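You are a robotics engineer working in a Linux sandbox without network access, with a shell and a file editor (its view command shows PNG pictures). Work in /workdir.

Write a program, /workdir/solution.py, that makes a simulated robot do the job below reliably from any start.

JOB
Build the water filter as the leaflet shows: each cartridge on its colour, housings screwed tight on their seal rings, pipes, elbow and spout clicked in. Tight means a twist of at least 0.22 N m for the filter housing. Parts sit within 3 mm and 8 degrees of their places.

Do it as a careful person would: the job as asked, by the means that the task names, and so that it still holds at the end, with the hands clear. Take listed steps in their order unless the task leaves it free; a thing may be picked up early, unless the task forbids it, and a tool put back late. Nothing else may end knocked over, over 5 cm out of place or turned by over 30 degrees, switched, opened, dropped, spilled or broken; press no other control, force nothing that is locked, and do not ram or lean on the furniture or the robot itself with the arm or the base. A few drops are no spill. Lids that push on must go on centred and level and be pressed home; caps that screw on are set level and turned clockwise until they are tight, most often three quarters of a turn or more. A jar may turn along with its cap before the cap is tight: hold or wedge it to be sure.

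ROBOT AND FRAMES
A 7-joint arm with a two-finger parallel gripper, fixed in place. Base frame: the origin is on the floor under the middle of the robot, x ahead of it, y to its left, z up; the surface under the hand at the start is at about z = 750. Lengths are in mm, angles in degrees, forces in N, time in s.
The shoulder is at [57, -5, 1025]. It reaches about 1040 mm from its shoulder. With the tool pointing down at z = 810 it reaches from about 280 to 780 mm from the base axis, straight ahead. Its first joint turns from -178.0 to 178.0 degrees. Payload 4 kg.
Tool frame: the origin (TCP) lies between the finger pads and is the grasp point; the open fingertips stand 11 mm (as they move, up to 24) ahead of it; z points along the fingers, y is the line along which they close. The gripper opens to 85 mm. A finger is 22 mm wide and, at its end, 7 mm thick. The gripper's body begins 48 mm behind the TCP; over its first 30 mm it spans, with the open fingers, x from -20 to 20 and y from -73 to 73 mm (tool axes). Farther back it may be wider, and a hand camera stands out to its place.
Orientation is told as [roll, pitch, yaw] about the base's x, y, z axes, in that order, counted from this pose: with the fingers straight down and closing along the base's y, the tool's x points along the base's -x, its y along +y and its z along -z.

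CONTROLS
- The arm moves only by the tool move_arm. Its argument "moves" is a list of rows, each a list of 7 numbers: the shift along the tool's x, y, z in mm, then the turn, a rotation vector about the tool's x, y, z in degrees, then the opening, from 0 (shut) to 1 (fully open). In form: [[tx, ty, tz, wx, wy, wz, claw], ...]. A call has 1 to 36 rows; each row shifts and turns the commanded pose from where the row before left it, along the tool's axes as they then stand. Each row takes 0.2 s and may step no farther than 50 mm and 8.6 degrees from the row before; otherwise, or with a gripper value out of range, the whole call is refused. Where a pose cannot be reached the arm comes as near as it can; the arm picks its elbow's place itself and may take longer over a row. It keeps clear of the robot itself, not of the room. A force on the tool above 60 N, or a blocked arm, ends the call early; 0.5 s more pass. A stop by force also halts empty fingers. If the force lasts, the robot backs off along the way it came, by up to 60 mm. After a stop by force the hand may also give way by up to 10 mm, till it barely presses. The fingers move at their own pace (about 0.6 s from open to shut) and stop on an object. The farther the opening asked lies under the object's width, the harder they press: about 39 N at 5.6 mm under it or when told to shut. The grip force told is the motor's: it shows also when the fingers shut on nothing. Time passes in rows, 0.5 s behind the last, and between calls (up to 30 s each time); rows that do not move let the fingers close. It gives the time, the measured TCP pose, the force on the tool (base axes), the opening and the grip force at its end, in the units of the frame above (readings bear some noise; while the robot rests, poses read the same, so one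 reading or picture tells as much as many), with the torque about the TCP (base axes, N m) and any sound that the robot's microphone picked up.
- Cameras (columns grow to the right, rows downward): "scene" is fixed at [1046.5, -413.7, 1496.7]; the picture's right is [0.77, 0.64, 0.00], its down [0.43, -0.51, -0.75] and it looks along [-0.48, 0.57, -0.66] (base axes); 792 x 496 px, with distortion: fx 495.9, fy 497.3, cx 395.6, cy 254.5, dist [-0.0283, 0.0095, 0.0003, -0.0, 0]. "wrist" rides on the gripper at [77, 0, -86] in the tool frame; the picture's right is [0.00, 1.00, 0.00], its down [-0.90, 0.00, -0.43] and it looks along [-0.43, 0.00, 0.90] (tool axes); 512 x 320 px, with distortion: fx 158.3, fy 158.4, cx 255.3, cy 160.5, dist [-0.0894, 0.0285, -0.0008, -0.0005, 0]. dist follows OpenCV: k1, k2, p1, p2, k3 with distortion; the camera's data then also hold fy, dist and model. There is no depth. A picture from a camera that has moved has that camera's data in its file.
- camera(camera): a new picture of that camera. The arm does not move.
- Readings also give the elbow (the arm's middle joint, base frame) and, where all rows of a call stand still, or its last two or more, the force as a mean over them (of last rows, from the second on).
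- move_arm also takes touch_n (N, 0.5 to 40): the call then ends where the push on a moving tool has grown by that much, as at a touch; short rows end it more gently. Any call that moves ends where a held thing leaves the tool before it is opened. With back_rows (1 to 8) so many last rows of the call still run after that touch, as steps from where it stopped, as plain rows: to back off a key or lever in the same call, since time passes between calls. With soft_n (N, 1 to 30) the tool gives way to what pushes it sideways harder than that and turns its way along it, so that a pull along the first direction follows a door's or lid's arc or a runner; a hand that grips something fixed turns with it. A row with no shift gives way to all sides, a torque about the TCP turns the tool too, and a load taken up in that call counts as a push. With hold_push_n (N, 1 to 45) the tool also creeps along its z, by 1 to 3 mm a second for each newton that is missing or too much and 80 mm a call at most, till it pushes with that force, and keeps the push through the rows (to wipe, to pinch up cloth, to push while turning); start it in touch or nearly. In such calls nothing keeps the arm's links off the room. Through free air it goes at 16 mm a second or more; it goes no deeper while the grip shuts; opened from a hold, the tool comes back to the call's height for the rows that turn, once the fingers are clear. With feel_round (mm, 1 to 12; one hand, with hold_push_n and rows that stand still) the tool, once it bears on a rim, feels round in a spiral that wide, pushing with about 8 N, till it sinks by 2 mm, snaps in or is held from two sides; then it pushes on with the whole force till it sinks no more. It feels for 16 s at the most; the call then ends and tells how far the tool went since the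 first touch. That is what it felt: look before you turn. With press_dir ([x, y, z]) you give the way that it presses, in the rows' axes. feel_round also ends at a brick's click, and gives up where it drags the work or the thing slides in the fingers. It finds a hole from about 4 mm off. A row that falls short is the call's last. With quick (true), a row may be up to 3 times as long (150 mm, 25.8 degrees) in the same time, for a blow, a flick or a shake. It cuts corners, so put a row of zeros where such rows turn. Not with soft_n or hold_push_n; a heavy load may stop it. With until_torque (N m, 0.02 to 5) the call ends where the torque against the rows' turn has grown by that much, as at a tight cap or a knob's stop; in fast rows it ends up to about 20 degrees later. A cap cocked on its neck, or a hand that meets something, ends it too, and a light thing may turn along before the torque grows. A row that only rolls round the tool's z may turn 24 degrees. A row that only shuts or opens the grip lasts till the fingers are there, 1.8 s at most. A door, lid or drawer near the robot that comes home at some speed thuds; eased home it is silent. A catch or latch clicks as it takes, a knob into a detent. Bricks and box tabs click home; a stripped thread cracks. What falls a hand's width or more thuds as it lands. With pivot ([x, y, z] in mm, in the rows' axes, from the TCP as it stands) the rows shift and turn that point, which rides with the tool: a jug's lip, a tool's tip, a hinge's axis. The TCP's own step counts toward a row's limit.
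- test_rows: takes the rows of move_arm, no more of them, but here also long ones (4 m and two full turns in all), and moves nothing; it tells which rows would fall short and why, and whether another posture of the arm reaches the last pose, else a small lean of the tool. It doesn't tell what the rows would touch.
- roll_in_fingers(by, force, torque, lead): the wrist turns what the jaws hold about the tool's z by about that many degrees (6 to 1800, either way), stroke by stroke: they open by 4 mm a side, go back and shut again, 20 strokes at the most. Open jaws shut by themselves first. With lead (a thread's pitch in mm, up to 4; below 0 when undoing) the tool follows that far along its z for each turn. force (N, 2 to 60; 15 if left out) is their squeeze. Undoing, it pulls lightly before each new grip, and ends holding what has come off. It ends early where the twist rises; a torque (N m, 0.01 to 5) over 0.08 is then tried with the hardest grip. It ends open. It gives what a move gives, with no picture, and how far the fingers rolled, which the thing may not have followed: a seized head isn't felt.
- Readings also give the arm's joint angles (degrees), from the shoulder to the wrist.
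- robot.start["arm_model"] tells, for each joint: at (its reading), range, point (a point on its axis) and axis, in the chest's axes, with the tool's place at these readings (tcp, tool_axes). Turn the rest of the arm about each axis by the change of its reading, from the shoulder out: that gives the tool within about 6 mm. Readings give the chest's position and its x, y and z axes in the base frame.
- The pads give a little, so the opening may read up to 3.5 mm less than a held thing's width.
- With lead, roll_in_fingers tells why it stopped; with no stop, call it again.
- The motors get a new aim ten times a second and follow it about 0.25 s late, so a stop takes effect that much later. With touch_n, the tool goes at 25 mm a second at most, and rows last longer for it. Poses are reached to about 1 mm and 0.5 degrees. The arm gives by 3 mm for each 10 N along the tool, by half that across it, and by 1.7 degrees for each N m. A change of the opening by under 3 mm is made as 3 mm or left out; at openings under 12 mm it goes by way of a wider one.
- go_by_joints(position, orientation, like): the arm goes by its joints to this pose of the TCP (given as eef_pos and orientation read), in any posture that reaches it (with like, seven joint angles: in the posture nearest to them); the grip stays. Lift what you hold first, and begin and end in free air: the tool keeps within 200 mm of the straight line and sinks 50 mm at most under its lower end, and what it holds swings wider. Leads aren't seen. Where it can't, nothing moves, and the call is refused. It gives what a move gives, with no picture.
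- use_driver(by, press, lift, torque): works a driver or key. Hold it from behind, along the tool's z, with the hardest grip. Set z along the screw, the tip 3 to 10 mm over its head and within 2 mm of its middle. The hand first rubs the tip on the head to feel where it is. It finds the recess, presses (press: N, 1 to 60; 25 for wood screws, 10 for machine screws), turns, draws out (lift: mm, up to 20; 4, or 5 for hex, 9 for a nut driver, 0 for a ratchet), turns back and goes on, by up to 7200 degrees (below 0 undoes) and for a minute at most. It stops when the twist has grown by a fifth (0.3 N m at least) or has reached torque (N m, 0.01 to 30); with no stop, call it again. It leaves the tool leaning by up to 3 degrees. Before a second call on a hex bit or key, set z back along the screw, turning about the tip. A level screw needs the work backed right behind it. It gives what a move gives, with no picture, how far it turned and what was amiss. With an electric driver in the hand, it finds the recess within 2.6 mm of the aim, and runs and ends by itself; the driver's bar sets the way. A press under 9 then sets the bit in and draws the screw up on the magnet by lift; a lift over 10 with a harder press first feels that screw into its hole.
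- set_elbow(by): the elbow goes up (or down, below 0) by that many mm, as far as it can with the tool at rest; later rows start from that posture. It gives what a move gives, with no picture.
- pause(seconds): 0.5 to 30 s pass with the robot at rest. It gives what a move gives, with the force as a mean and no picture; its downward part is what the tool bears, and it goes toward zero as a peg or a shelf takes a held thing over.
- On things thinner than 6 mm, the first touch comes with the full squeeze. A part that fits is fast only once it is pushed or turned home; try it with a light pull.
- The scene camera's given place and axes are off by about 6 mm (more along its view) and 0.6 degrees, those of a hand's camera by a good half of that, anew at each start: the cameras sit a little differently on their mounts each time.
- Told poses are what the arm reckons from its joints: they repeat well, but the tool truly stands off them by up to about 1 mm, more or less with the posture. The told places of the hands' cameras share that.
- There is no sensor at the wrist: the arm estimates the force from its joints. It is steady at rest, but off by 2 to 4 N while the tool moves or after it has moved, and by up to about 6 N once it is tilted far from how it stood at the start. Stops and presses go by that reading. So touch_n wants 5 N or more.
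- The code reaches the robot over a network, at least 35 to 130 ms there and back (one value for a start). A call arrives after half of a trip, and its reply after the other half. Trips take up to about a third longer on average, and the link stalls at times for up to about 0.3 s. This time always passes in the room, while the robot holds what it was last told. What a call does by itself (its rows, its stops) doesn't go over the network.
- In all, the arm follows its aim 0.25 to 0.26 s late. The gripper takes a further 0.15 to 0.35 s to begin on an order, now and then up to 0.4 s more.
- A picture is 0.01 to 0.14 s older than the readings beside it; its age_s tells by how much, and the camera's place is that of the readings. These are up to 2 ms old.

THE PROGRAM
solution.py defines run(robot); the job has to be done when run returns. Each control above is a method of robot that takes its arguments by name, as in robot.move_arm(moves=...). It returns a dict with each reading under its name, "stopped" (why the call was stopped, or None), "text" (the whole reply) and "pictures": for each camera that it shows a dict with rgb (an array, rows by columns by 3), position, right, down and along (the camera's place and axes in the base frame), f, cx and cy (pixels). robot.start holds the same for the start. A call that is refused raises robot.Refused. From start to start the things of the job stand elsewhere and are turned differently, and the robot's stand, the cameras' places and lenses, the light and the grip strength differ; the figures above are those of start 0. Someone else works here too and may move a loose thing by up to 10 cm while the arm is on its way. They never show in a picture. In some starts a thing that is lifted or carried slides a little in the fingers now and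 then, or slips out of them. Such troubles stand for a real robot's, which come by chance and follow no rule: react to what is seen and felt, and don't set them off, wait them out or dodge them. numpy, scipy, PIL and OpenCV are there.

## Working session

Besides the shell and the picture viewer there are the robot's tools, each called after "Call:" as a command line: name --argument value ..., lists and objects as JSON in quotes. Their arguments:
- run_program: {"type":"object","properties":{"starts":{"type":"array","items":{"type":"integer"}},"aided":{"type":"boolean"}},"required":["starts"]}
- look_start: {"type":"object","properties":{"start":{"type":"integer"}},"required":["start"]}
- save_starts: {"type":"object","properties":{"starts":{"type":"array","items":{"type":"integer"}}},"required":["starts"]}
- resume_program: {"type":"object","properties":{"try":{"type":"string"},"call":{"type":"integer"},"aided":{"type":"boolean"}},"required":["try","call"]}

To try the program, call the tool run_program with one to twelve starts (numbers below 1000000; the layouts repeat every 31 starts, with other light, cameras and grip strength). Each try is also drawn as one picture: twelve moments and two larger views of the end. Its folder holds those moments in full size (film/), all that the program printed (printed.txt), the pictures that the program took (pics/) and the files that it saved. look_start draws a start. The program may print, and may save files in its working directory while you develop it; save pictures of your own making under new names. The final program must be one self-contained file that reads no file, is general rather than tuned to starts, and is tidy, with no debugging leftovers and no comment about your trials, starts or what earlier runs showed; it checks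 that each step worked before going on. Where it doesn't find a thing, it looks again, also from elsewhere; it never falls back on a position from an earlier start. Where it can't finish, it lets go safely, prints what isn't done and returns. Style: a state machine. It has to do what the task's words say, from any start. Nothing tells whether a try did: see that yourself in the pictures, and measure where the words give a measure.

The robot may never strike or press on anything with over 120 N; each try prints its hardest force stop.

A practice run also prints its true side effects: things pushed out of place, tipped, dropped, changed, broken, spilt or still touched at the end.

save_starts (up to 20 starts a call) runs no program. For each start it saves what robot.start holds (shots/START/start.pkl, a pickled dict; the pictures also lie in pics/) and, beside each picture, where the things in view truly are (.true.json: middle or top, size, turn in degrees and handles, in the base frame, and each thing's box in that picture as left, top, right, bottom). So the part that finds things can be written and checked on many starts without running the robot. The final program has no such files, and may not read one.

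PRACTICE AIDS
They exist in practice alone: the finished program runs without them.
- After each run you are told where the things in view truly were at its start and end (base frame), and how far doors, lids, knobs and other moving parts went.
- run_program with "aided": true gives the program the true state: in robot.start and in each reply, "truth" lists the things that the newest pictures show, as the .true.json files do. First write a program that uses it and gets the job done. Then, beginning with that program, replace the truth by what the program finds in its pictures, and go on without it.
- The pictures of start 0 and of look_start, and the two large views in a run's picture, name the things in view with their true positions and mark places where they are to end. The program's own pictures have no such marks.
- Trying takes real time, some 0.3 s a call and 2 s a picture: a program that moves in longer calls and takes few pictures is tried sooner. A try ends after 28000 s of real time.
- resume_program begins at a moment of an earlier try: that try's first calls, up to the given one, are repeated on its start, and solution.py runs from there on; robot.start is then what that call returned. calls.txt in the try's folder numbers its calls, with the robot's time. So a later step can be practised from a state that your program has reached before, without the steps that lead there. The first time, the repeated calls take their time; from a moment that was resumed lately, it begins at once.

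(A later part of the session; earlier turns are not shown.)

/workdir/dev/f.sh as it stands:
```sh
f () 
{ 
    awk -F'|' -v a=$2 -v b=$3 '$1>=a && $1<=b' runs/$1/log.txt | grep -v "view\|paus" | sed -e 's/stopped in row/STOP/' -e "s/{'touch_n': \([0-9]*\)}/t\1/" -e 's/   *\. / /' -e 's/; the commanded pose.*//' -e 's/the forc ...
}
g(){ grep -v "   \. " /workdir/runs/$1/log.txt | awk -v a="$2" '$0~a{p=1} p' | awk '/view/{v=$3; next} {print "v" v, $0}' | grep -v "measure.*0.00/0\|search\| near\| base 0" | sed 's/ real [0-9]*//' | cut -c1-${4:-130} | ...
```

```bash
cd /workdir; . dev/f.sh; grep " plan \|PRINT\|DROP\|SHOVE\|SWIVEL\|SLID\|atseat\|limit" runs/032_start24802/log.txt | cut -c1-110; echo; grep " plan \|PRINT\|DROP\|SHOVE\|SWIVEL\|PRESS\|SLID\|atseat\|limit" runs/032_start24801/log.txt | cut -c1-110 | tail -n +5; echo;  grep " plan \|PRINT\|DROP\|SHOVE\|SWIVEL\|SLID\|atseat\|limit" runs/032_start24815/log.txt | cut -c1-110 | tail -n +5
```

```text
56|101  plan pipe seat yaw 0 cost 0.0 w56 gc0.0 lean 0>0 r 645>529
68|118 DROP 0.6
73|125 PRINT CARRY: the pipe slipped out of the fingers
111|166  atseat 0.24/165 [-0.0 0.4 12.6 -3.4 -0.8 0.5]
118|178  plan pipe seat yaw -180 cost 0.1 w56 gc0.0 lean 0>0 r 566>529
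157|230  atseat 0.89/170 [0.0 0.2 1.3 -2.0 0.0 -0.0]
164|238  plan pipe park cost 10.0 w15 gc1.4 lean 7>7 r 701>662
198|298  plan pipe seat yaw 0 cost 3.9 w56 gc0.6 lean 51>44 r 671>541
210|321 DROP 0.0
214|327 PRINT CARRY: the pipe slipped out of the fingers
252|370  atseat 0.23/144 [-0.0 0.1 1.4 -0.9 -0.0 0.0]
313|441  plan pipe park cost 9.3 w56 gc1.4 lean 0>0 r 710>677
348|496  plan pipe park cost 9.1 w56 gc1.4 lean 1>1 r 678>677
384|552  plan pipe park cost 9.1 w56 gc1.4 lean 4>4 r 678>678
419|604  plan pipe park cost 9.1 w56 gc1.4 lean 0>0 r 677>677
454|660  plan pipe park cost 9.1 w56 gc1.4 lean 0>0 r 676>677
489|715  plan pipe park cost 9.1 w56 gc1.4 lean 1>1 r 678>677
524|771  plan pipe park cost 9.2 w56 gc1.4 lean 3>3 r 679>677
560|826  plan pipe park cost 9.2 w56 gc1.4 lean 1>1 r 679>677
594|880  plan pipe park cost 9.2 w56 gc1.4 lean 2>2 r 677>677
629|935  plan pipe park cost 9.2 w56 gc1.4 lean 0>0 r 679>677
664|991  plan pipe park cost 9.1 w56 gc1.4 lean 1>1 r 677>677
698|1045  plan pipe park cost 9.1 w56 gc1.4 lean 0>0 r 677>676
732|1100 PRINT PLAN: the pipe has been tried too often
732|1100 PRINT Not done: pipe, elbow, seal ring, seal ring, seal ring, sediment cartridge, carbon cartridge, m

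155|227  plan elbow park cost 10.8 w36 gc1.9 lean 15>14 r 539>644
190|285  plan elbow seat yaw 0 cost 4.9 w36 gc1.4 lean 59>30 r 642>819
320|480  atseat 0.04/140 [-0.0 -0.2 -1.0 2.3 -0.4 7.7]
320|480 PRINT CHECK: the elbow is not in its seat
358|520  atseat 0.07/108 [0.2 -0.0 3.3 -1.0 2.3 -33.9]
358|520  atseat 0.06/107 [0.1 -0.1 -0.5 1.1 0.4 6.9]
358|520  atseat 0.05/101 [0.2 -0.2 -3.7 2.5 0.5 75.6]
358|520  atseat 0.05/98 [0.1 -0.1 -3.7 1.5 -0.2 87.5]
358|520  atseat 0.05/93 [-0.0 -0.1 -3.5 0.2 -0.5 112.8]
358|520  atseat 0.09/109 [-0.1 0.0 5.0 -1.4 0.8 174.5]
358|520  atseat 0.09/109 [-0.1 0.0 5.0 -1.4 0.8 174.5]
358|520  atseat 0.08/106 [-0.1 -0.0 6.0 -1.0 0.0 177.6]
358|520  atseat 0.05/114 [0.3 -0.1 -1.0 -1.0 2.6 -92.0]
358|520  atseat 0.05/116 [0.3 -0.2 -1.3 -1.1 2.7 -90.9]
358|520  atseat 0.08/110 [0.2 -0.1 -0.3 0.3 2.7 -37.8]
358|520  atseat 0.08/110 [0.2 -0.1 -0.3 0.3 2.7 -37.8]
365|536  plan elbow park cost 15.8 w15 gc1.9 lean 34>30 r 914>720
378|563 DROP 0.3
383|572 PRINT CARRY: the elbow slipped out of the fingers
421|614  atseat 0.08/109 [0.3 -0.1 0.3 -0.0 2.8 -33.9]
421|614  atseat 0.06/107 [0.1 -0.1 1.9 0.5 0.9 4.5]
421|614  atseat 0.05/101 [0.1 -0.1 -5.0 1.5 0.3 77.9]
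421|614  atseat 0.04/101 [0.2 -0.1 -2.0 1.9 1.0 88.8]
421|614  atseat 0.05/93 [0.0 -0.1 -4.0 0.8 -0.8 118.0]
421|614  atseat 0.09/110 [-0.2 0.1 4.8 -1.6 1.1 174.3]
421|614  atseat 0.09/110 [-0.2 0.1 4.8 -1.6 1.1 174.3]
421|614  atseat 0.08/106 [-0.1 -0.0 6.0 -1.2 0.2 177.5]
421|614  atseat 0.06/108 [0.2 -0.3 -2.0 -2.4 3.3 -158.8]
421|614  atseat 0.05/105 [0.2 -0.2 -2.2 -0.2 2.6 -90.5]
421|614  atseat 0.08/112 [0.2 -0.1 -0.1 0.3 2.8 -36.6]
421|614  atseat 0.08/112 [0.2 -0.1 -0.1 0.3 2.8 -36.6]
428|630  plan NONE
428|630 SHOVE 2 elbow real 979
444|662  plan elbow park cost 17.1 w15 gc2.7 lean 36>36 r 872>717
453|682    . move 1  p [683.5 541.7 790.1] F [-1.8 -0.3 1.9] Mz 0.09 w 0.0 stopped in row 1: the force on the 
455|684 PRINT PICK: the fingers closed to 0 mm, not on the elbow
495|729  plan elbow park cost 19.5 w36 gc1.4 lean 30>30 r 862>703
495|729 SHOVE 2 elbow real 1066
511|759  plan NONE
511|759 SHOVE 2 elbow real 1093
527|790  plan elbow park cost 15.6 w36 gc1.9 lean 30>29 r 867>704
563|848  plan elbow seat yaw 105 cost 7.9 w36 gc1.4 lean 45>45 r 706>826
578|880 PRINT CARRY: the elbow slipped out of the fingers
616|921  atseat 0.07/108 [0.2 0.0 3.2 -1.2 2.2 -32.8]
616|921  atseat 0.06/107 [0.2 0.0 2.6 -0.1 1.0 4.8]
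616|921  atseat 0.05/111 [0.2 -0.1 -1.2 2.1 0.9 60.3]
616|921  atseat 0.04/109 [0.2 -0.1 -2.6 1.7 1.3 89.2]
616|921  atseat 0.06/90 [0.1 0.0 -5.7 1.2 0.3 140.8]
616|921  atseat 0.08/112 [-0.2 0.0 2.6 -2.5 0.2 175.0]
616|921  atseat 0.08/108 [-0.1 0.0 3.9 -1.8 0.4 175.2]
616|921  atseat 0.07/106 [-0.1 0.0 6.0 -0.9 0.5 178.0]
616|921  atseat 0.05/117 [0.3 -0.1 -1.0 -1.4 2.4 -91.3]
616|921  atseat 0.05/117 [0.3 -0.1 -1.0 -1.4 2.4 -91.3]
616|921  atseat 0.08/111 [0.3 -0.1 0.2 -0.1 2.8 -36.6]
616|921  atseat 0.08/109 [0.2 -0.0 3.7 -1.2 2.0 -33.9]
623|940  plan sediment cartridge park cost 22.6 w38 gc0.0 lean 15>14 r 793>712
658|988  plan elbow park cost 24.9 w37 gc1.9 lean 45>44 r 866>703
693|1042  plan elbow park cost 12.7 w36 gc1.4 lean 0>0 r 720>608
727|1099  plan elbow seat yaw 105 cost 7.9 w36 gc1.4 lean 44>45 r 607>826
771|1166  atseat 0.90/131 [0.1 -0.1 -1.7 0.9 0.5 105.6]
771|1166 SWIVEL 2 elbow real 1426
771|1166 PRINT SWIVEL: the elbow has been tried too often
771|1166 PRINT Not done: elbow, seal ring, seal ring, seal ring, sediment cartridge, carbon cartridge, mineral

150|240  plan elbow seat yaw -89 cost 8.3 w36 gc1.4 lean 36>59 r 425>581
164|270 PRINT CARRY: the elbow slipped out of the fingers
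202|312  atseat 0.07/109 [0.2 0.1 -0.7 -1.3 1.3 -17.6]
202|312  atseat 0.06/111 [-0.0 -0.2 12.4 1.8 -0.5 8.3]
202|312  atseat 0.06/113 [0.2 0.2 -2.1 -0.5 1.8 51.1]
202|312  atseat 0.04/112 [0.1 0.1 0.8 0.3 1.1 100.6]
202|312  atseat 0.05/120 [-0.0 -0.1 12.2 0.5 -1.2 136.5]
202|312  atseat 0.05/121 [-0.1 -0.1 14.4 -2.3 -2.5 175.0]
202|312  atseat 0.06/110 [-0.2 0.2 0.8 3.1 -1.4 -165.5]
202|312  atseat 0.06/114 [-0.2 0.1 3.2 2.4 -0.8 -161.7]
202|312  atseat 0.05/108 [-0.1 -0.1 1.8 2.1 -0.2 -157.9]
202|312  atseat 0.04/115 [0.1 0.1 0.7 -1.6 -0.8 -92.0]
202|312  atseat 0.06/106 [0.1 0.0 -1.4 -0.9 0.9 -23.1]
202|312  atseat 0.07/120 [-0.0 -0.2 11.9 1.9 -0.9 -25.8]
263|393  plan elbow park cost 13.8 w36 gc1.9 lean 1>1 r 571>703
299|450  plan elbow park cost 15.1 w15 gc1.9 lean 17>17 r 692>607
305|463  plan elbow park cost 13.6 w15 gc1.9 lean 0>0 r 694>610
343|519  plan elbow seat yaw 60 cost 7.6 w36 gc1.4 lean 44>44 r 622>571
471|682 PRINT SEAT: the elbow does not go into its seat
523|751  atseat 0.08/111 [0.2 0.1 -0.3 -1.2 1.6 -18.9]
523|751  atseat 0.06/121 [0.1 -0.2 12.8 2.1 0.2 4.6]
523|751  atseat 0.05/105 [0.2 0.2 -1.6 -0.7 2.3 49.1]
523|751  atseat 0.05/114 [0.2 0.1 0.7 1.0 1.3 97.8]
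523|751  atseat 0.05/116 [0.1 -0.1 9.3 1.1 -0.6 127.2]
523|751  atseat 0.06/118 [-0.1 -0.0 14.1 -2.1 -2.1 174.4]
523|751  atseat 0.06/118 [-0.1 -0.0 14.1 -2.1 -2.1 174.4]
523|751  atseat 0.06/114 [-0.1 0.1 4.3 2.0 -0.3 -162.1]
523|751  atseat 0.05/110 [0.0 -0.1 -0.6 0.1 0.7 -157.5]
523|751  atseat 0.04/118 [0.1 0.1 0.5 -1.9 -0.6 -90.7]
523|751  atseat 0.07/108 [0.2 0.0 -0.5 -1.0 1.5 -21.8]
523|751  atseat 0.08/111 [0.2 0.1 -0.3 -1.2 1.6 -18.9]
530|770  plan elbow park cost 11.2 w15 gc1.9 lean 13>13 r 610>606
567|823  plan elbow seat yaw 0 cost 5.7 w36 gc1.4 lean 63>29 r 620>554
572|838  plan elbow seat yaw -90 cost 8.4 w36 gc1.4 lean 53>45 r 620>581
588|863  inhand 0.31/95 loose 0.81 again 0.31 0.84 SLID [-12.3 1.0 -7.6 -0.7 75.3 -5.0]
588|863 PRINT CARRY: the part sits too badly in the fingers
642|932  atseat 0.08/111 [0.2 0.2 -0.5 -1.6 1.7 -17.0]
642|932  atseat 0.06/113 [-0.0 -0.2 12.1 1.8 -0.6 10.8]
642|932  atseat 0.06/105 [0.2 0.1 -1.0 -0.6 2.4 50.9]
642|932  atseat 0.05/113 [0.1 0.0 1.1 0.6 0.9 96.6]
642|932  atseat 0.05/119 [0.0 -0.1 11.5 0.5 -1.3 138.0]
642|932  atseat 0.07/108 [-0.1 -0.1 9.9 -1.1 -2.6 172.1]
642|932  atseat 0.07/108 [-0.1 -0.1 9.9 -1.1 -2.6 172.1]
642|932  atseat 0.07/108 [-0.1 0.0 1.5 1.9 -0.4 -162.2]
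642|932  atseat 0.06/112 [-0.0 -0.1 6.7 0.3 0.5 -159.3]
642|932  atseat 0.04/120 [0.2 0.1 -1.4 -2.2 -0.1 -88.5]
642|932  atseat 0.06/113 [-0.1 -0.1 7.6 1.2 -0.4 -26.1]
642|932  atseat 0.08/111 [0.2 0.1 -0.6 -1.4 1.8 -18.2]
649|949  plan elbow park cost 11.4 w15 gc1.9 lean 0>0 r 611>609
684|999  plan elbow seat yaw 0 cost 5.0 w36 gc1.4 lean 59>29 r 620>554
717|1056  inhand 0.50/75 loose 0.88 again 0.44 0.98 SLID [-4.3 0.0 4.8 3.5 -64.9 1.7]
815|1168 PRINT SEAT: the elbow does not go into its seat
871|1248  plan elbow park cost 16.6 w36 gc1.9 lean 55>11 r 618>698
885|1278 PRINT CARRY: the elbow slipped out of the fingers
923|1322  atseat 0.07/111 [0.2 0.0 -0.1 -0.2 2.0 -19.5]
923|1322  atseat 0.06/114 [-0.0 -0.2 12.5 2.2 -0.1 5.9]
923|1322  atseat 0.05/119 [-0.1 -0.2 11.6 1.6 -0.9 37.2]
923|1322  atseat 0.04/112 [0.1 0.1 0.9 0.4 0.8 98.7]
923|1322  atseat 0.05/115 [0.0 -0.1 12.0 -0.4 -1.4 140.2]
923|1322  atseat 0.06/105 [-0.1 -0.2 9.5 -1.0 -3.1 170.8]
923|1322  atseat 0.06/105 [-0.1 -0.2 9.5 -1.0 -3.1 170.8]
923|1322  atseat 0.05/115 [-0.2 0.2 3.4 2.8 -1.9 -164.2]
923|1322  atseat 0.05/107 [-0.0 -0.1 -0.4 0.9 1.1 -155.1]
923|1322  atseat 0.04/133 [-0.1 -0.1 11.7 2.4 0.3 -69.4]
923|1322  atseat 0.06/108 [0.1 -0.0 3.0 0.4 0.9 -24.0]
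923|1322  atseat 0.07/116 [-0.1 -0.2 11.5 2.0 -1.1 -25.8]
930|1341  plan mineral cartridge park cost 11.2 w38 gc0.0 lean 0>0 r 500>549
965|1393  plan elbow park cost 13.2 w36 gc1.4 lean 5>0 r 550>705
977|1421 DROP 0.3
982|1428 PRINT CARRY: the elbow slipped out of the fingers
1020|1473  atseat 0.08/113 [0.2 0.1 0.0 -0.7 2.3 -19.1]
1020|1473  atseat 0.08/106 [-0.1 -0.2 9.7 1.7 -0.0 6.1]
1020|1473  atseat 0.05/110 [-0.0 -0.1 10.1 1.1 -0.4 38.5]
1020|1473  atseat 0.05/113 [0.1 -0.0 -0.7 1.0 1.2 93.8]
1020|1473  atseat 0.05/112 [0.2 0.1 0.3 1.1 0.9 101.7]
1020|1473  atseat 0.06/106 [-0.1 -0.1 7.7 -0.3 -2.2 167.1]
1020|1473  atseat 0.06/121 [-0.1 -0.0 13.5 -2.2 -1.4 175.2]
1020|1473  atseat 0.06/115 [-0.2 0.3 3.4 2.9 -2.5 -165.8]
1020|1473  atseat 0.05/107 [0.1 -0.0 -1.3 -0.8 0.0 -154.7]
1020|1473  atseat 0.04/118 [0.1 0.1 -0.9 -1.7 -0.3 -91.1]
1020|1473  atseat 0.07/117 [-0.1 -0.2 9.6 1.7 -0.7 -29.0]
1020|1473  atseat 0.08/113 [0.2 0.1 0.0 -0.7 2.3 -19.1]
1027|1492  plan elbow park cost 12.6 w36 gc1.4 lean 0>0 r 630>634
1063|1561 PRINT PLAN: the elbow has been tried too often
1063|1561 PRINT Not done: elbow, seal ring, seal ring, seal ring, sediment cartridge, carbon cartridge, minera
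```

```bash
cd /workdir && . dev/f.sh; f 032_start24815 154 164 110; echo; f 032_start24815 346 385 110 | grep -v " base\| near"; echo; f 032_start24815 576 588 110;  echo; f 032_start24815 875 885 110
```

```text
155  measure elbow 0.94/220 moved [-0.5 -0.0 -0.6] at [84.4 421.7 758.8] up [0.07, -1.0, -0.01]
155  near 0.95/89 [-0.2 0.0 -0.4]
156 move 3 t15 p [66.9 415.3 790.7] F [0.0 1.4 0.0] Mz -0.29 w 47.1   
157 move 3 t9 p [73.7 417.3 778.9] F [-1.0 0.6 -0.1] Mz -0.26 w 47.1   
158 move 1  p [73.7 417.3 779.0] F [-1.0 0.5 -0.1] Mz -0.24 w 37.2   
159 move 2  p [73.7 417.3 779.0] F [-1.0 0.5 -0.1] Mz -0.23 w 37.2   
160 move 4 t11 p [73.2 417.3 799.6] F [0.0 0.6 0.2] Mz -0.34 w 37.2   
160 CARRY 2 elbow real 357
162  inhand 0.86/58    [-1.1 0.7 -0.4 0.5 0.2 -2.0]
163 move 6  p [73.3 417.9 926.6] F [-0.1 1.3 -0.5] Mz -0.34 w 36.9   
164 move 28  p [273.0 459.4 935.4] F [-0.2 1.5 -0.5] Mz -0.26 w 0.0 STOP 17: the held thing left the tool
164 PRINT CARRY: the elbow slipped out of the fingers
164 RECOVER 2 elbow real 365

346 move 8 t15 p [138.6 609.4 808.6] F [1.0 -1.6 -0.4] Mz -0.16 w 46.8   
348  measure elbow 0.47/242 moved [0.0 -0.1 2.7] at [92.7 615.6 760.3] up [0.07, 0.99, -0.14]
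349 move 2 t15 p [119.8 611.4 785.4] F [0.2 -0.5 0.0] Mz -0.37 w 46.8   
350 move 3 t9 p [108.6 613.4 777.4] F [0.8 -1.2 -0.8] Mz -0.38 w 46.8   
351 move 1  p [108.7 613.2 778.0] F [0.7 -1.6 0.2] Mz -0.41 w 37.5   
352 move 2  p [108.7 613.2 778.0] F [0.6 -1.4 1.5] Mz -0.42 w 37.5   
353 move 4 t11 p [109.4 613.1 797.3] F [1.3 -0.5 -0.5] Mz -0.40 w 37.2   
353 CARRY 2 elbow real 763
355  inhand 0.47/94 loose 0.53   [-0.0 0.0 -0.0 0.0 0.0 0.0]
356 move 6  p [108.2 612.9 928.1] F [0.7 -1.6 -0.5] Mz -0.31 w 37.2   
357 move 24  p [392.9 414.6 933.2] F [0.7 0.9 0.5] Mz -0.20 w 37.2   
358 move 6 t15 p [392.4 414.1 853.1] F [0.9 -0.4 0.3] Mz 0.03 w 37.2   
358 SEAT 2 elbow real 774
360  inhand 0.39/102 loose 0.53   [-0.0 0.0 -0.0 0.0 0.0 0.0]
361 move 3 t9 p [394.1 415.6 846.0] F [0.5 -0.7 0.6] Mz -0.03 w 37.2   
363  inhand 0.37/110 loose 0.62   [-0.0 0.0 -0.0 0.0 0.0 0.0]
364 move 2 t9 p [395.1 415.6 840.2] F [0.5 0.5 -0.1] Mz -0.19 w 37.2   
366 move 3  p [395.1 415.6 836.9] F [0.8 0.1 0.3] Mz -0.09 w 37.2   
367 move 3  p [395.2 415.8 834.1] F [0.6 0.2 0.6] Mz -0.07 w 37.2   
368 move 3  p [394.9 415.2 831.1] F [0.5 0.5 0.0] Mz -0.11 w 37.2   
369 move 3  p [394.8 415.3 828.0] F [0.3 0.1 0.2] Mz -0.09 w 37.2   
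370 move 3  p [394.8 415.0 824.9] F [0.6 0.5 0.7] Mz -0.06 w 37.2   
371 move 5 t11 p [394.8 415.4 845.7] F [-0.1 0.4 -0.4] Mz -0.22 w 37.2   
373  inhand 0.41/96 loose 0.66   [-0.0 0.0 -0.0 0.0 0.0 0.0]
374 move 2 t9 p [395.2 412.7 840.5] F [0.0 -0.4 0.1] Mz -0.02 w 37.2   
376 move 3  p [395.4 413.0 837.9] F [0.1 -0.1 0.3] Mz -0.04 w 37.2   
377 move 3  p [395.2 413.2 834.9] F [0.4 0.3 0.6] Mz -0.10 w 37.2   
378 move 3  p [395.2 413.3 831.9] F [0.2 0.4 -0.3] Mz -0.15 w 37.2   
379 move 3  p [395.4 413.1 829.0] F [0.2 0.3 -0.1] Mz -0.13 w 37.2   
380 move 3  p [395.4 413.0 825.9] F [0.2 0.9 -0.0] Mz -0.13 w 37.2   
381 move 5 t11 p [395.1 413.1 846.2] F [0.9 0.6 0.7] Mz -0.39 w 37.2   
383  inhand 0.37/97 loose 0.66   [-0.0 0.0 -0.0 0.0 0.0 0.0]
384 move 2 t9 p [394.2 417.0 840.7] F [0.0 0.5 1.3] Mz -0.24 w 37.2   

576 move 8 t15 p [57.4 613.6 803.3] F [-0.6 0.3 0.5] Mz -0.06 w 47.1   
578  measure elbow 0.52/354 moved [-0.4 -0.1 1.0] at [109.8 613.2 760.8] up [0.05, -0.97, -0.24]
578  near 0.50/106 [-0.2 0.0 -0.0]
579 move 2 t15 p [79.8 612.5 782.8] F [-1.5 0.9 0.9] Mz -0.17 w 47.1   
580 move 4 t9 p [91.5 612.8 775.8] F [-1.4 0.3 -0.2] Mz -0.06 w 47.1   
581 move 1  p [91.0 613.1 776.8] F [-1.4 -0.1 1.3] Mz -0.07 w 37.2   
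582 move 2  p [91.0 613.2 776.8] F [-1.4 -0.0 2.7] Mz -0.07 w 37.2   
583 move 4 t11 p [91.0 612.5 796.6] F [-1.2 0.2 0.6] Mz -0.26 w 37.2   
583 CARRY 2 elbow real 1143
586 move 7 t11 p [91.1 612.7 826.6] F [-0.9 0.2 0.8] Mz -0.31 w 37.2   
588  inhand 0.31/95 loose 0.81 again 0.31 0.84 SLID [-12.3 1.0 -7.6 -0.7 75.3 -5.0]
588 PRINT CARRY: the part sits too badly in the fingers
588 RECOVER 2 elbow real 1148

876  measure elbow 0.62/198 moved [-2.6 -1.2 -1.7] at [93.2 613.3 748.9] up [0.05, 0.55, 0.83]
876  near 0.52/92 [-0.3 0.0 -0.0]
877 move 3 t15 p [81.9 610.2 786.6] F [-0.8 0.9 0.4] Mz -0.16 w 47.1   
878 move 3 t9 p [92.0 611.6 776.5] F [-2.1 0.6 -0.1] Mz -0.06 w 47.1   
879 move 1  p [92.1 611.3 776.9] F [-1.8 0.7 0.0] Mz -0.04 w 37.2   
880 move 2  p [92.1 611.3 776.9] F [-1.6 0.7 0.1] Mz -0.05 w 37.2   
881 move 4 t11 p [91.4 611.8 796.9] F [-1.7 -0.5 0.2] Mz -0.18 w 37.2   
881 CARRY 2 elbow real 1474
883  inhand 0.64/61 loose 0.79   [0.1 0.5 -0.4 -1.1 -1.0 1.2]
884 move 6  p [92.1 611.7 943.2] F [-1.9 0.4 -0.7] Mz -0.13 w 37.2   
885 move 31  p [92.3 628.0 943.0] F [-2.4 0.2 0.4] Mz 0.04 w 0.0 STOP 7: the held thing left the tool
885 PRINT CARRY: the elbow slipped out of the fingers
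885 RECOVER 2 elbow real 1479
```

```bash
cd /workdir && wc -l src/*.py && ls runs | tail -15
```

```text
    92 src/a_head.py
   138 src/b_shape.py
    49 src/c_parts.py
   253 src/d_view.py
   101 src/d_w_search.py
    67 src/e_hand.py
   248 src/f_arm.py
   143 src/g_kinds.py
   242 src/h_scene.py
   297 src/i_plan.py
   103 src/j_move.py
   638 src/k_machine.py
  2371 total
031_start243
031_start244
031_start245
032_start12470
032_start24801
032_start24802
032_start24805
032_start24806
032_start24809
032_start24812
032_start24814
032_start24815
032_start24817
032_start24821
032_start9389
```

```bash
cd /workdir && cat src/a_head.py src/b_shape.py src/c_parts.py
```

```text
"""Build the three-stage water filter of the leaflet.

The hand camera finds every part by its colours and its shape, and measures it again in the fingers.
A state machine takes the parts in the leaflet's order: pipes, elbow, seal rings, cartridges, housings, spout.
Lengths are in mm, angles in degrees, forces in N. A pose is a 4 x 4 matrix in the robot's base frame.
"""
from collections import namedtuple
from copy import copy
from dataclasses import dataclass, field
from enum import Enum, auto
from itertools import combinations, permutations, product, takewhile

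import cv2
import numpy as np
from scipy.optimize import least_squares
from scipy.spatial import KDTree
from scipy.spatial.transform import Rotation

cv2.setNumThreads(1)

# ---------------------------------------------------------------------------------------------- poses

X, Y, Z = np.eye(3)


def unit(v):
    v = np.asarray(v, float)
    return v / np.maximum(np.linalg.norm(v, axis=-1, keepdims=True), 1e-9)


def pose(rotation=np.eye(3), position=(0, 0, 0)):
    out = np.eye(4)
    out[:3, :3], out[:3, 3] = rotation, position
    return out


def shift(x, y=None, z=None):
    return pose(position=x if y is None else (x, y, z))


def turn(axis, angle):
    return pose(Rotation.from_rotvec(unit(axis) * angle, degrees=True).as_matrix())


def twist(six):
    """The pose given by a shift and a rotation vector."""
    return pose(cv2.Rodrigues(np.radians(six[3:6]))[0], six[:3])


def untwist(T):
    return np.r_[T[:3, 3], Rotation.from_matrix(T[:3, :3]).as_rotvec(degrees=True)]


def inverse(T):
    return pose(T[:3, :3].T, -T[:3, :3].T @ T[:3, 3])


def apply(T, points):
    return np.asarray(points, float) @ T[:3, :3].T + T[:3, 3]


def about(point, T):
    """The motion T, carried out about a point instead of the origin."""
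    return shift(point) @ T @ shift(-np.asarray(point, float))


def angle_between(a, b):
    return float(np.degrees(np.arccos(np.clip(unit(a) @ unit(b), -1, 1))))


def aligning(a, b):
    """The smallest turn that takes direction a to direction b."""
    axis = np.cross(a, b)
    return turn(axis if np.linalg.norm(axis) > 1e-9 else np.cross(a, [0.6, 0.48, 0.64]), angle_between(a, b))


def bearing(v):
    return float(np.degrees(np.arctan2(v[1], v[0])))


def heading(angle):
    return np.array([np.cos(np.radians(angle)), np.sin(np.radians(angle)), 0.0])


def wrap(angle):
    return (angle + 180) % 360 - 180


def ramp(value, zero, one):
    return np.clip((value - zero) / (one - zero), 0, 1)


# ---------------------------------------------------------------------------------------------- shapes

WHITE, PALE, GREY, BLACK, CHROME, BLUE, GREEN, RED, SLATE, GROUND, SHADE, CLEAR = range(12)
NOTHING = -1
HORIZON = 20.0  # gaps wider than this count as free

Rod = namedtuple('Rod', 'start end radius colour bore', defaults=[0.0])


def post(low, high, radius, colour, bore=0.0, at=(0, 0)):
    return Rod((*at, low), (*at, high), radius, colour, bore)


class Shape:
    """A solid made of coloured rods and tubes; blocks are points on further convex pieces, which only take up room."""

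    def __init__(self, rods, blocks=(), backdrop=NOTHING):
        self.rods, self.backdrop = rods, backdrop
        self.start = np.array([rod.start for rod in rods], float)
        span = np.array([rod.end for rod in rods], float) - self.start
        self.length, self.axis = np.linalg.norm(span, axis=1), unit(span)
        self.radius, self.colour, self.bore = (np.array(column) for column in list(zip(*rods))[2:])
        self.section = 2 * self.colour + ((self.colour == CHROME) & (self.radius > 6))  # each must show for a fit to count
        self.pieces = [self.mantle(i, 4.0) for i in range(len(rods))] + list(blocks)
        self.skin = np.vstack(self.pieces)
        self.cores = [self.core(i) for i in range(len(rods))]
        self.middle = (self.skin.min(0) + self.skin.max(0)) / 2
        self.reach = np.linalg.norm(self.skin - self.middle, axis=1).max()

    def circle(self, index, radius, spacing):
        """Radial directions round a rod, about `spacing` apart at that radius."""
        axis = self.axis[index]
        u = unit(np.cross(axis, X if abs(axis[0]) < 0.9 else Y))
        angles = np.linspace(0, 2 * np.pi, 4 * max(2, round(np.pi * radius / spacing / 2)), endpoint=False)
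        return np.outer(np.cos(angles), u) + np.outer(np.sin(angles), np.cross(axis, u))

    def mantle(self, index, spacing):
        """Points on a rod's surface."""
        rod = self.rods[index]
        line = np.linspace(rod.start, rod.end, 2 + int(self.length[index] / spacing / 1.5))
        points = [line[:, None] + rod.radius * self.circle(index, rod.radius, spacing)]
        for radius in np.arange(rod.radius - spacing, rod.bore - 1, -spacing):
            points.append(line[[0, -1], None] + radius * self.circle(index, radius, spacing))
        return np.vstack([ring.reshape(-1, 3) for ring in points])

    def core(self, index):
        """Points well within a rod."""
        rod = self.rods[index]
        line = np.linspace(rod.start, rod.end, 3 + 2 * int(self.length[index] / 8))[1:-1]
        radius = (rod.radius + rod.bore) / 2 if rod.bore else 0.7 * rod.radius
        return (line[:, None] + radius * self.circle(index, radius, 10)).reshape(-1, 3) if rod.radius > 12 else line

    def knots(self):
        """Points on the rods' axes, well apart and the thickest first, each with its rod's radius."""
        knots = []
        for rod, share in product(sorted(self.rods, key=lambda rod: -rod.radius), (0.5, 0.15, 0.85)):
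            point = np.add(rod.start, share * np.subtract(rod.end, rod.start))
            if all(np.linalg.norm(point - other) > 24 for other, _ in knots):
                knots.append((point, rod.radius))
        return knots

    def distance(self, points):
        """The distance of points from the solid; negative inside."""
        offset = np.asarray(points)[:, None] - self.start
        along = np.einsum('nmk,mk->nm', offset, self.axis)
        radial = np.sqrt(np.maximum(np.einsum('nmk,nmk->nm', offset, offset) - along ** 2, 0))
        across = np.maximum(radial - self.radius, np.where(self.bore > 0, self.bore - radial, -np.inf))
        beyond = np.maximum(-along, along - self.length)
        outside = np.hypot(np.maximum(across, 0), np.maximum(beyond, 0))
        return (outside + np.minimum(np.maximum(across, beyond), 0)).min(1)

    def gap(self, T, points):
        """The distance from the solid with the pose T to the nearest of the points, up to HORIZON."""
        near = points[np.linalg.norm(points - apply(T, self.middle), axis=1) < self.reach + HORIZON]
        return self.distance(apply(inverse(T), near)).min(initial=HORIZON)

    def cast(self, eye, rays):
        """How far unit rays from the eye go until they hit, and the colour that they hit."""
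        offset = eye - self.start
        height = np.einsum('mk,mk->m', offset, self.axis)
        offset = offset - height[:, None] * self.axis
        climb = rays @ self.axis.T
        climb = np.where(np.abs(climb) < 1e-6, 1e-6, climb)
        ends = -height / climb, (self.length - height) / climb
        square = np.maximum(1 - climb ** 2, 1e-9)
        nearest = -(rays @ offset.T) / square
        miss = np.einsum('mk,mk->m', offset, offset) - nearest ** 2 * square

        def crossing(radius):
            half = np.sqrt(np.maximum(radius ** 2 - miss, 0) / square)
            return nearest - half, nearest + half

        (near, far), (bore_near, bore_far) = crossing(self.radius), crossing(self.bore)
        enter, leave = np.maximum(near, np.minimum(*ends)), np.minimum(far, np.maximum(*ends))
        hollow = (self.bore > 0) & (enter > bore_near) & (enter < bore_far)
        enter = np.where(hollow, bore_far, enter)
        enter = np.where((enter < leave) & (enter > 0), enter, np.inf)
        rows, first = np.arange(len(rays)), enter.argmin(1)
        depth = enter[rows, first]
        colour = np.where(hollow[rows, first], SHADE, self.colour[first])
        return depth, np.where(np.isfinite(depth), colour, self.backdrop)

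    def contours(self, eye, spacing):
        """Points on the rods' rims and flanks as seen from the eye, with tangents and the rods' numbers."""
        points, tangents, owners = [], [], []

        def add(new, tangent, owner):
            points.append(new)
            tangents.append(np.broadcast_to(tangent, new.shape))
            owners.append(np.full(len(new), owner))

        for i, rod in enumerate(self.rods):
            start, axis, length = self.start[i], self.axis[i], self.length[i]
            for radius in (rod.radius, rod.bore) if rod.bore else (rod.radius,):
                ring = self.circle(i, radius, spacing)
                for along in (0, length):
                    add(start + along * axis + radius * ring, np.cross(axis, ring), i)
            toward = (eye - start) - axis * ((eye - start) @ axis)
            cosine = rod.radius / max(np.linalg.norm(toward), 1e-6)
            if cosine < 1:
                count = max(1, round(length * np.linalg.norm(toward) / np.linalg.norm(eye - start) / spacing))
                line = start + np.outer((np.arange(count) + 0.5) / count * length, axis)
                for side in (-1, 1):
                    out = unit(toward) * cosine + side * np.cross(axis, unit(toward)) * np.sqrt(1 - cosine ** 2)
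                    add(line + rod.radius * out, axis, i)
        return np.vstack(points), np.vstack(tangents), np.concatenate(owners)


def lattice(xs, ys, zs):
    return np.stack(np.meshgrid(xs, ys, zs, indexing='ij'), -1).reshape(-1, 3).astype(float)


def outline(half_x, half_y, z, spacing):
    """Points round a level rectangle."""
    xs, ys = (np.linspace(-half, half, 2 + int(2 * half / spacing)) for half in (half_x, half_y))
    return np.vstack([lattice(xs, [-half_y, half_y], [z]), lattice([-half_x, half_x], ys[1:-1], [z])])


# ---------------------------------------------------------------------------------------------- the kit

TABLE_Z, TRAY_Z = 749.7, 754.7

# The base's frame lies under its middle, with x from IN to OUT and the sockets on the -y side.
DECK, SOCKET_TOP, NECK_TOP = 36.0, 50.0, 53.0
BASE_HALF = np.array([155.0, 64.0])
PIPE_SEATS, INLET, OUTLET = ((-42.5, -42), (42.5, -42)), (-132, -42), (132, -42)
NECKS = ((-85, 22), (0, 22), (85, 22))
STEM, STEM_RADIUS = 11.7, 4.2

PORTS = ([post(DECK, SOCKET_TOP, 8.6, BLUE, 4.6, (x + dx, y)) for x, y in PIPE_SEATS for dx in (-20, 20)]
         + [post(DECK, SOCKET_TOP, 8.5, GREY, 4.9, at) for at in (INLET, OUTLET)]
         + [post(DECK, NECK_TOP, 23.5, WHITE, 20.1, at) for at in NECKS])
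BASE = Shape(PORTS + [post(DECK, DECK + 0.1, port.bore, SHADE, at=port.start[:2]) for port in PORTS], backdrop=WHITE,
             blocks=[np.vstack([lattice(np.linspace(-155, 155, 45), np.linspace(-64, 64, 19), [DECK])]
                               + [outline(*BASE_HALF, z, 7) for z in (0, 9, 18, 27)])])
NECK_PIECES = [np.array([(*at, z) + 30 * heading(angle) for angle in range(0, 360, 20) for z in (DECK, NECK_TOP)]) for at in NECKS]

# The tray's frame lies on its floor, with the rails for the rings on the -y side.
TRAY_HALF, RAIL_TOP, HOLDER = np.array([370.0, 160.0]), 9.4, (325, 124.5)
STANDS = ([post(0, 11, 8.5, SLATE, 4.8, at) for at in ((-245, 115), (-205, 115), (-245, 45), (-205, 45), (-305, 95))]
          + [post(0, 36, 13.5, SLATE, 10.5, HOLDER)])
TRAY = Shape(STANDS + [Rod((x - 31, y, 7), (x + 31, y, 7), 2, SLATE) for x in (-95, 0, 95) for y in (-104, -72)]
             + [Rod((-368, y, 4), (368, y, 4), 3, SLATE) for y in (-158, 158)]
             + [Rod((x, -158, 4), (x, 158, 4), 3, SLATE) for x in (-368, 368)])

# The leaflet's frame lies on the table under the middle of its lower edge; it leans back toward +y.
LEAFLET_HALF, LEAFLET_LENGTH, LEAFLET_LEAN = 210.0, 297.0, turn(X, -27)
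LEAFLET = apply(LEAFLET_LEAN, lattice(np.linspace(-LEAFLET_HALF, LEAFLET_HALF, 43), [0], np.linspace(0, LEAFLET_LENGTH, 31)))
LEAFLET_STAND = lattice(np.linspace(-214, 214, 23), np.linspace(8, 190, 10), [3])

# Each part's frame lies at its lowest point, with z up as it is mounted.
PIPE = Shape([rod for x in (-20, 20) for rod in (post(0, STEM, STEM_RADIUS, PALE, at=(x, 0)),
                                                post(STEM, 34, 7.9, PALE, at=(x, 0)), post(34, 37, 6.6, PALE, at=(x, 0)))]
             + [Rod((-13, 0, 29.2), (13, 0, 29.2), 6.2, BLUE)])
ELBOW = Shape([post(0, STEM, STEM_RADIUS, GREY), post(STEM, 34, 7.9, GREY), post(34, 37, 6.6, GREY),
               Rod((0, 0, 29), (-25.5, 0, 29), 7, GREY), Rod((-25.5, 0, 29), (-29, 0, 29), 7.9, RED)])
HOOK = [(0, -y, z) for y, z in ((0, 118), (5.5, 130), (17, 137), (39, 137), (47.5, 131.5), (50.5, 121), (50.5, 108))]
SPOUT = Shape([post(0, 12, STEM_RADIUS, CHROME), post(12, 33, 8.9, CHROME), post(33, 39, 8.4, CHROME), post(39, 42, 6.4, CHROME),
               post(42, 118, 4.8, CHROME)] + [Rod(start, end, 4.8, CHROME) for start, end in zip(HOOK, HOOK[1:])])
SPOUT_FEET = np.array([(0, 0, 13, 10), (*HOOK[1], 4.8), (*HOOK[-2], 4.8)])  # the balls that it lies on: middles and radii
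RING = Shape([post(0.4, 4.6, 29, RED, 24.3)])
SEDIMENT, CARBON = Shape([post(0, 100, 19.2, PALE, 4.6)]), Shape([post(0, 100, 19.2, BLACK)])
MINERAL = Shape([post(low, high, 19.2, colour, 4.6) for low, high, colour in ((8, 91, GREEN), (99, 100, GREEN), (0, 8, CLEAR), (91, 99, CLEAR))])
HOUSING = Shape([post(0, 8, 27.6, BLUE, 24.5), post(8, 99.5, 26.8, CLEAR, 24.5), post(99.5, 103.5, 27.4, BLUE),
                 post(103.5, 127, 16.9, BLUE)])
```

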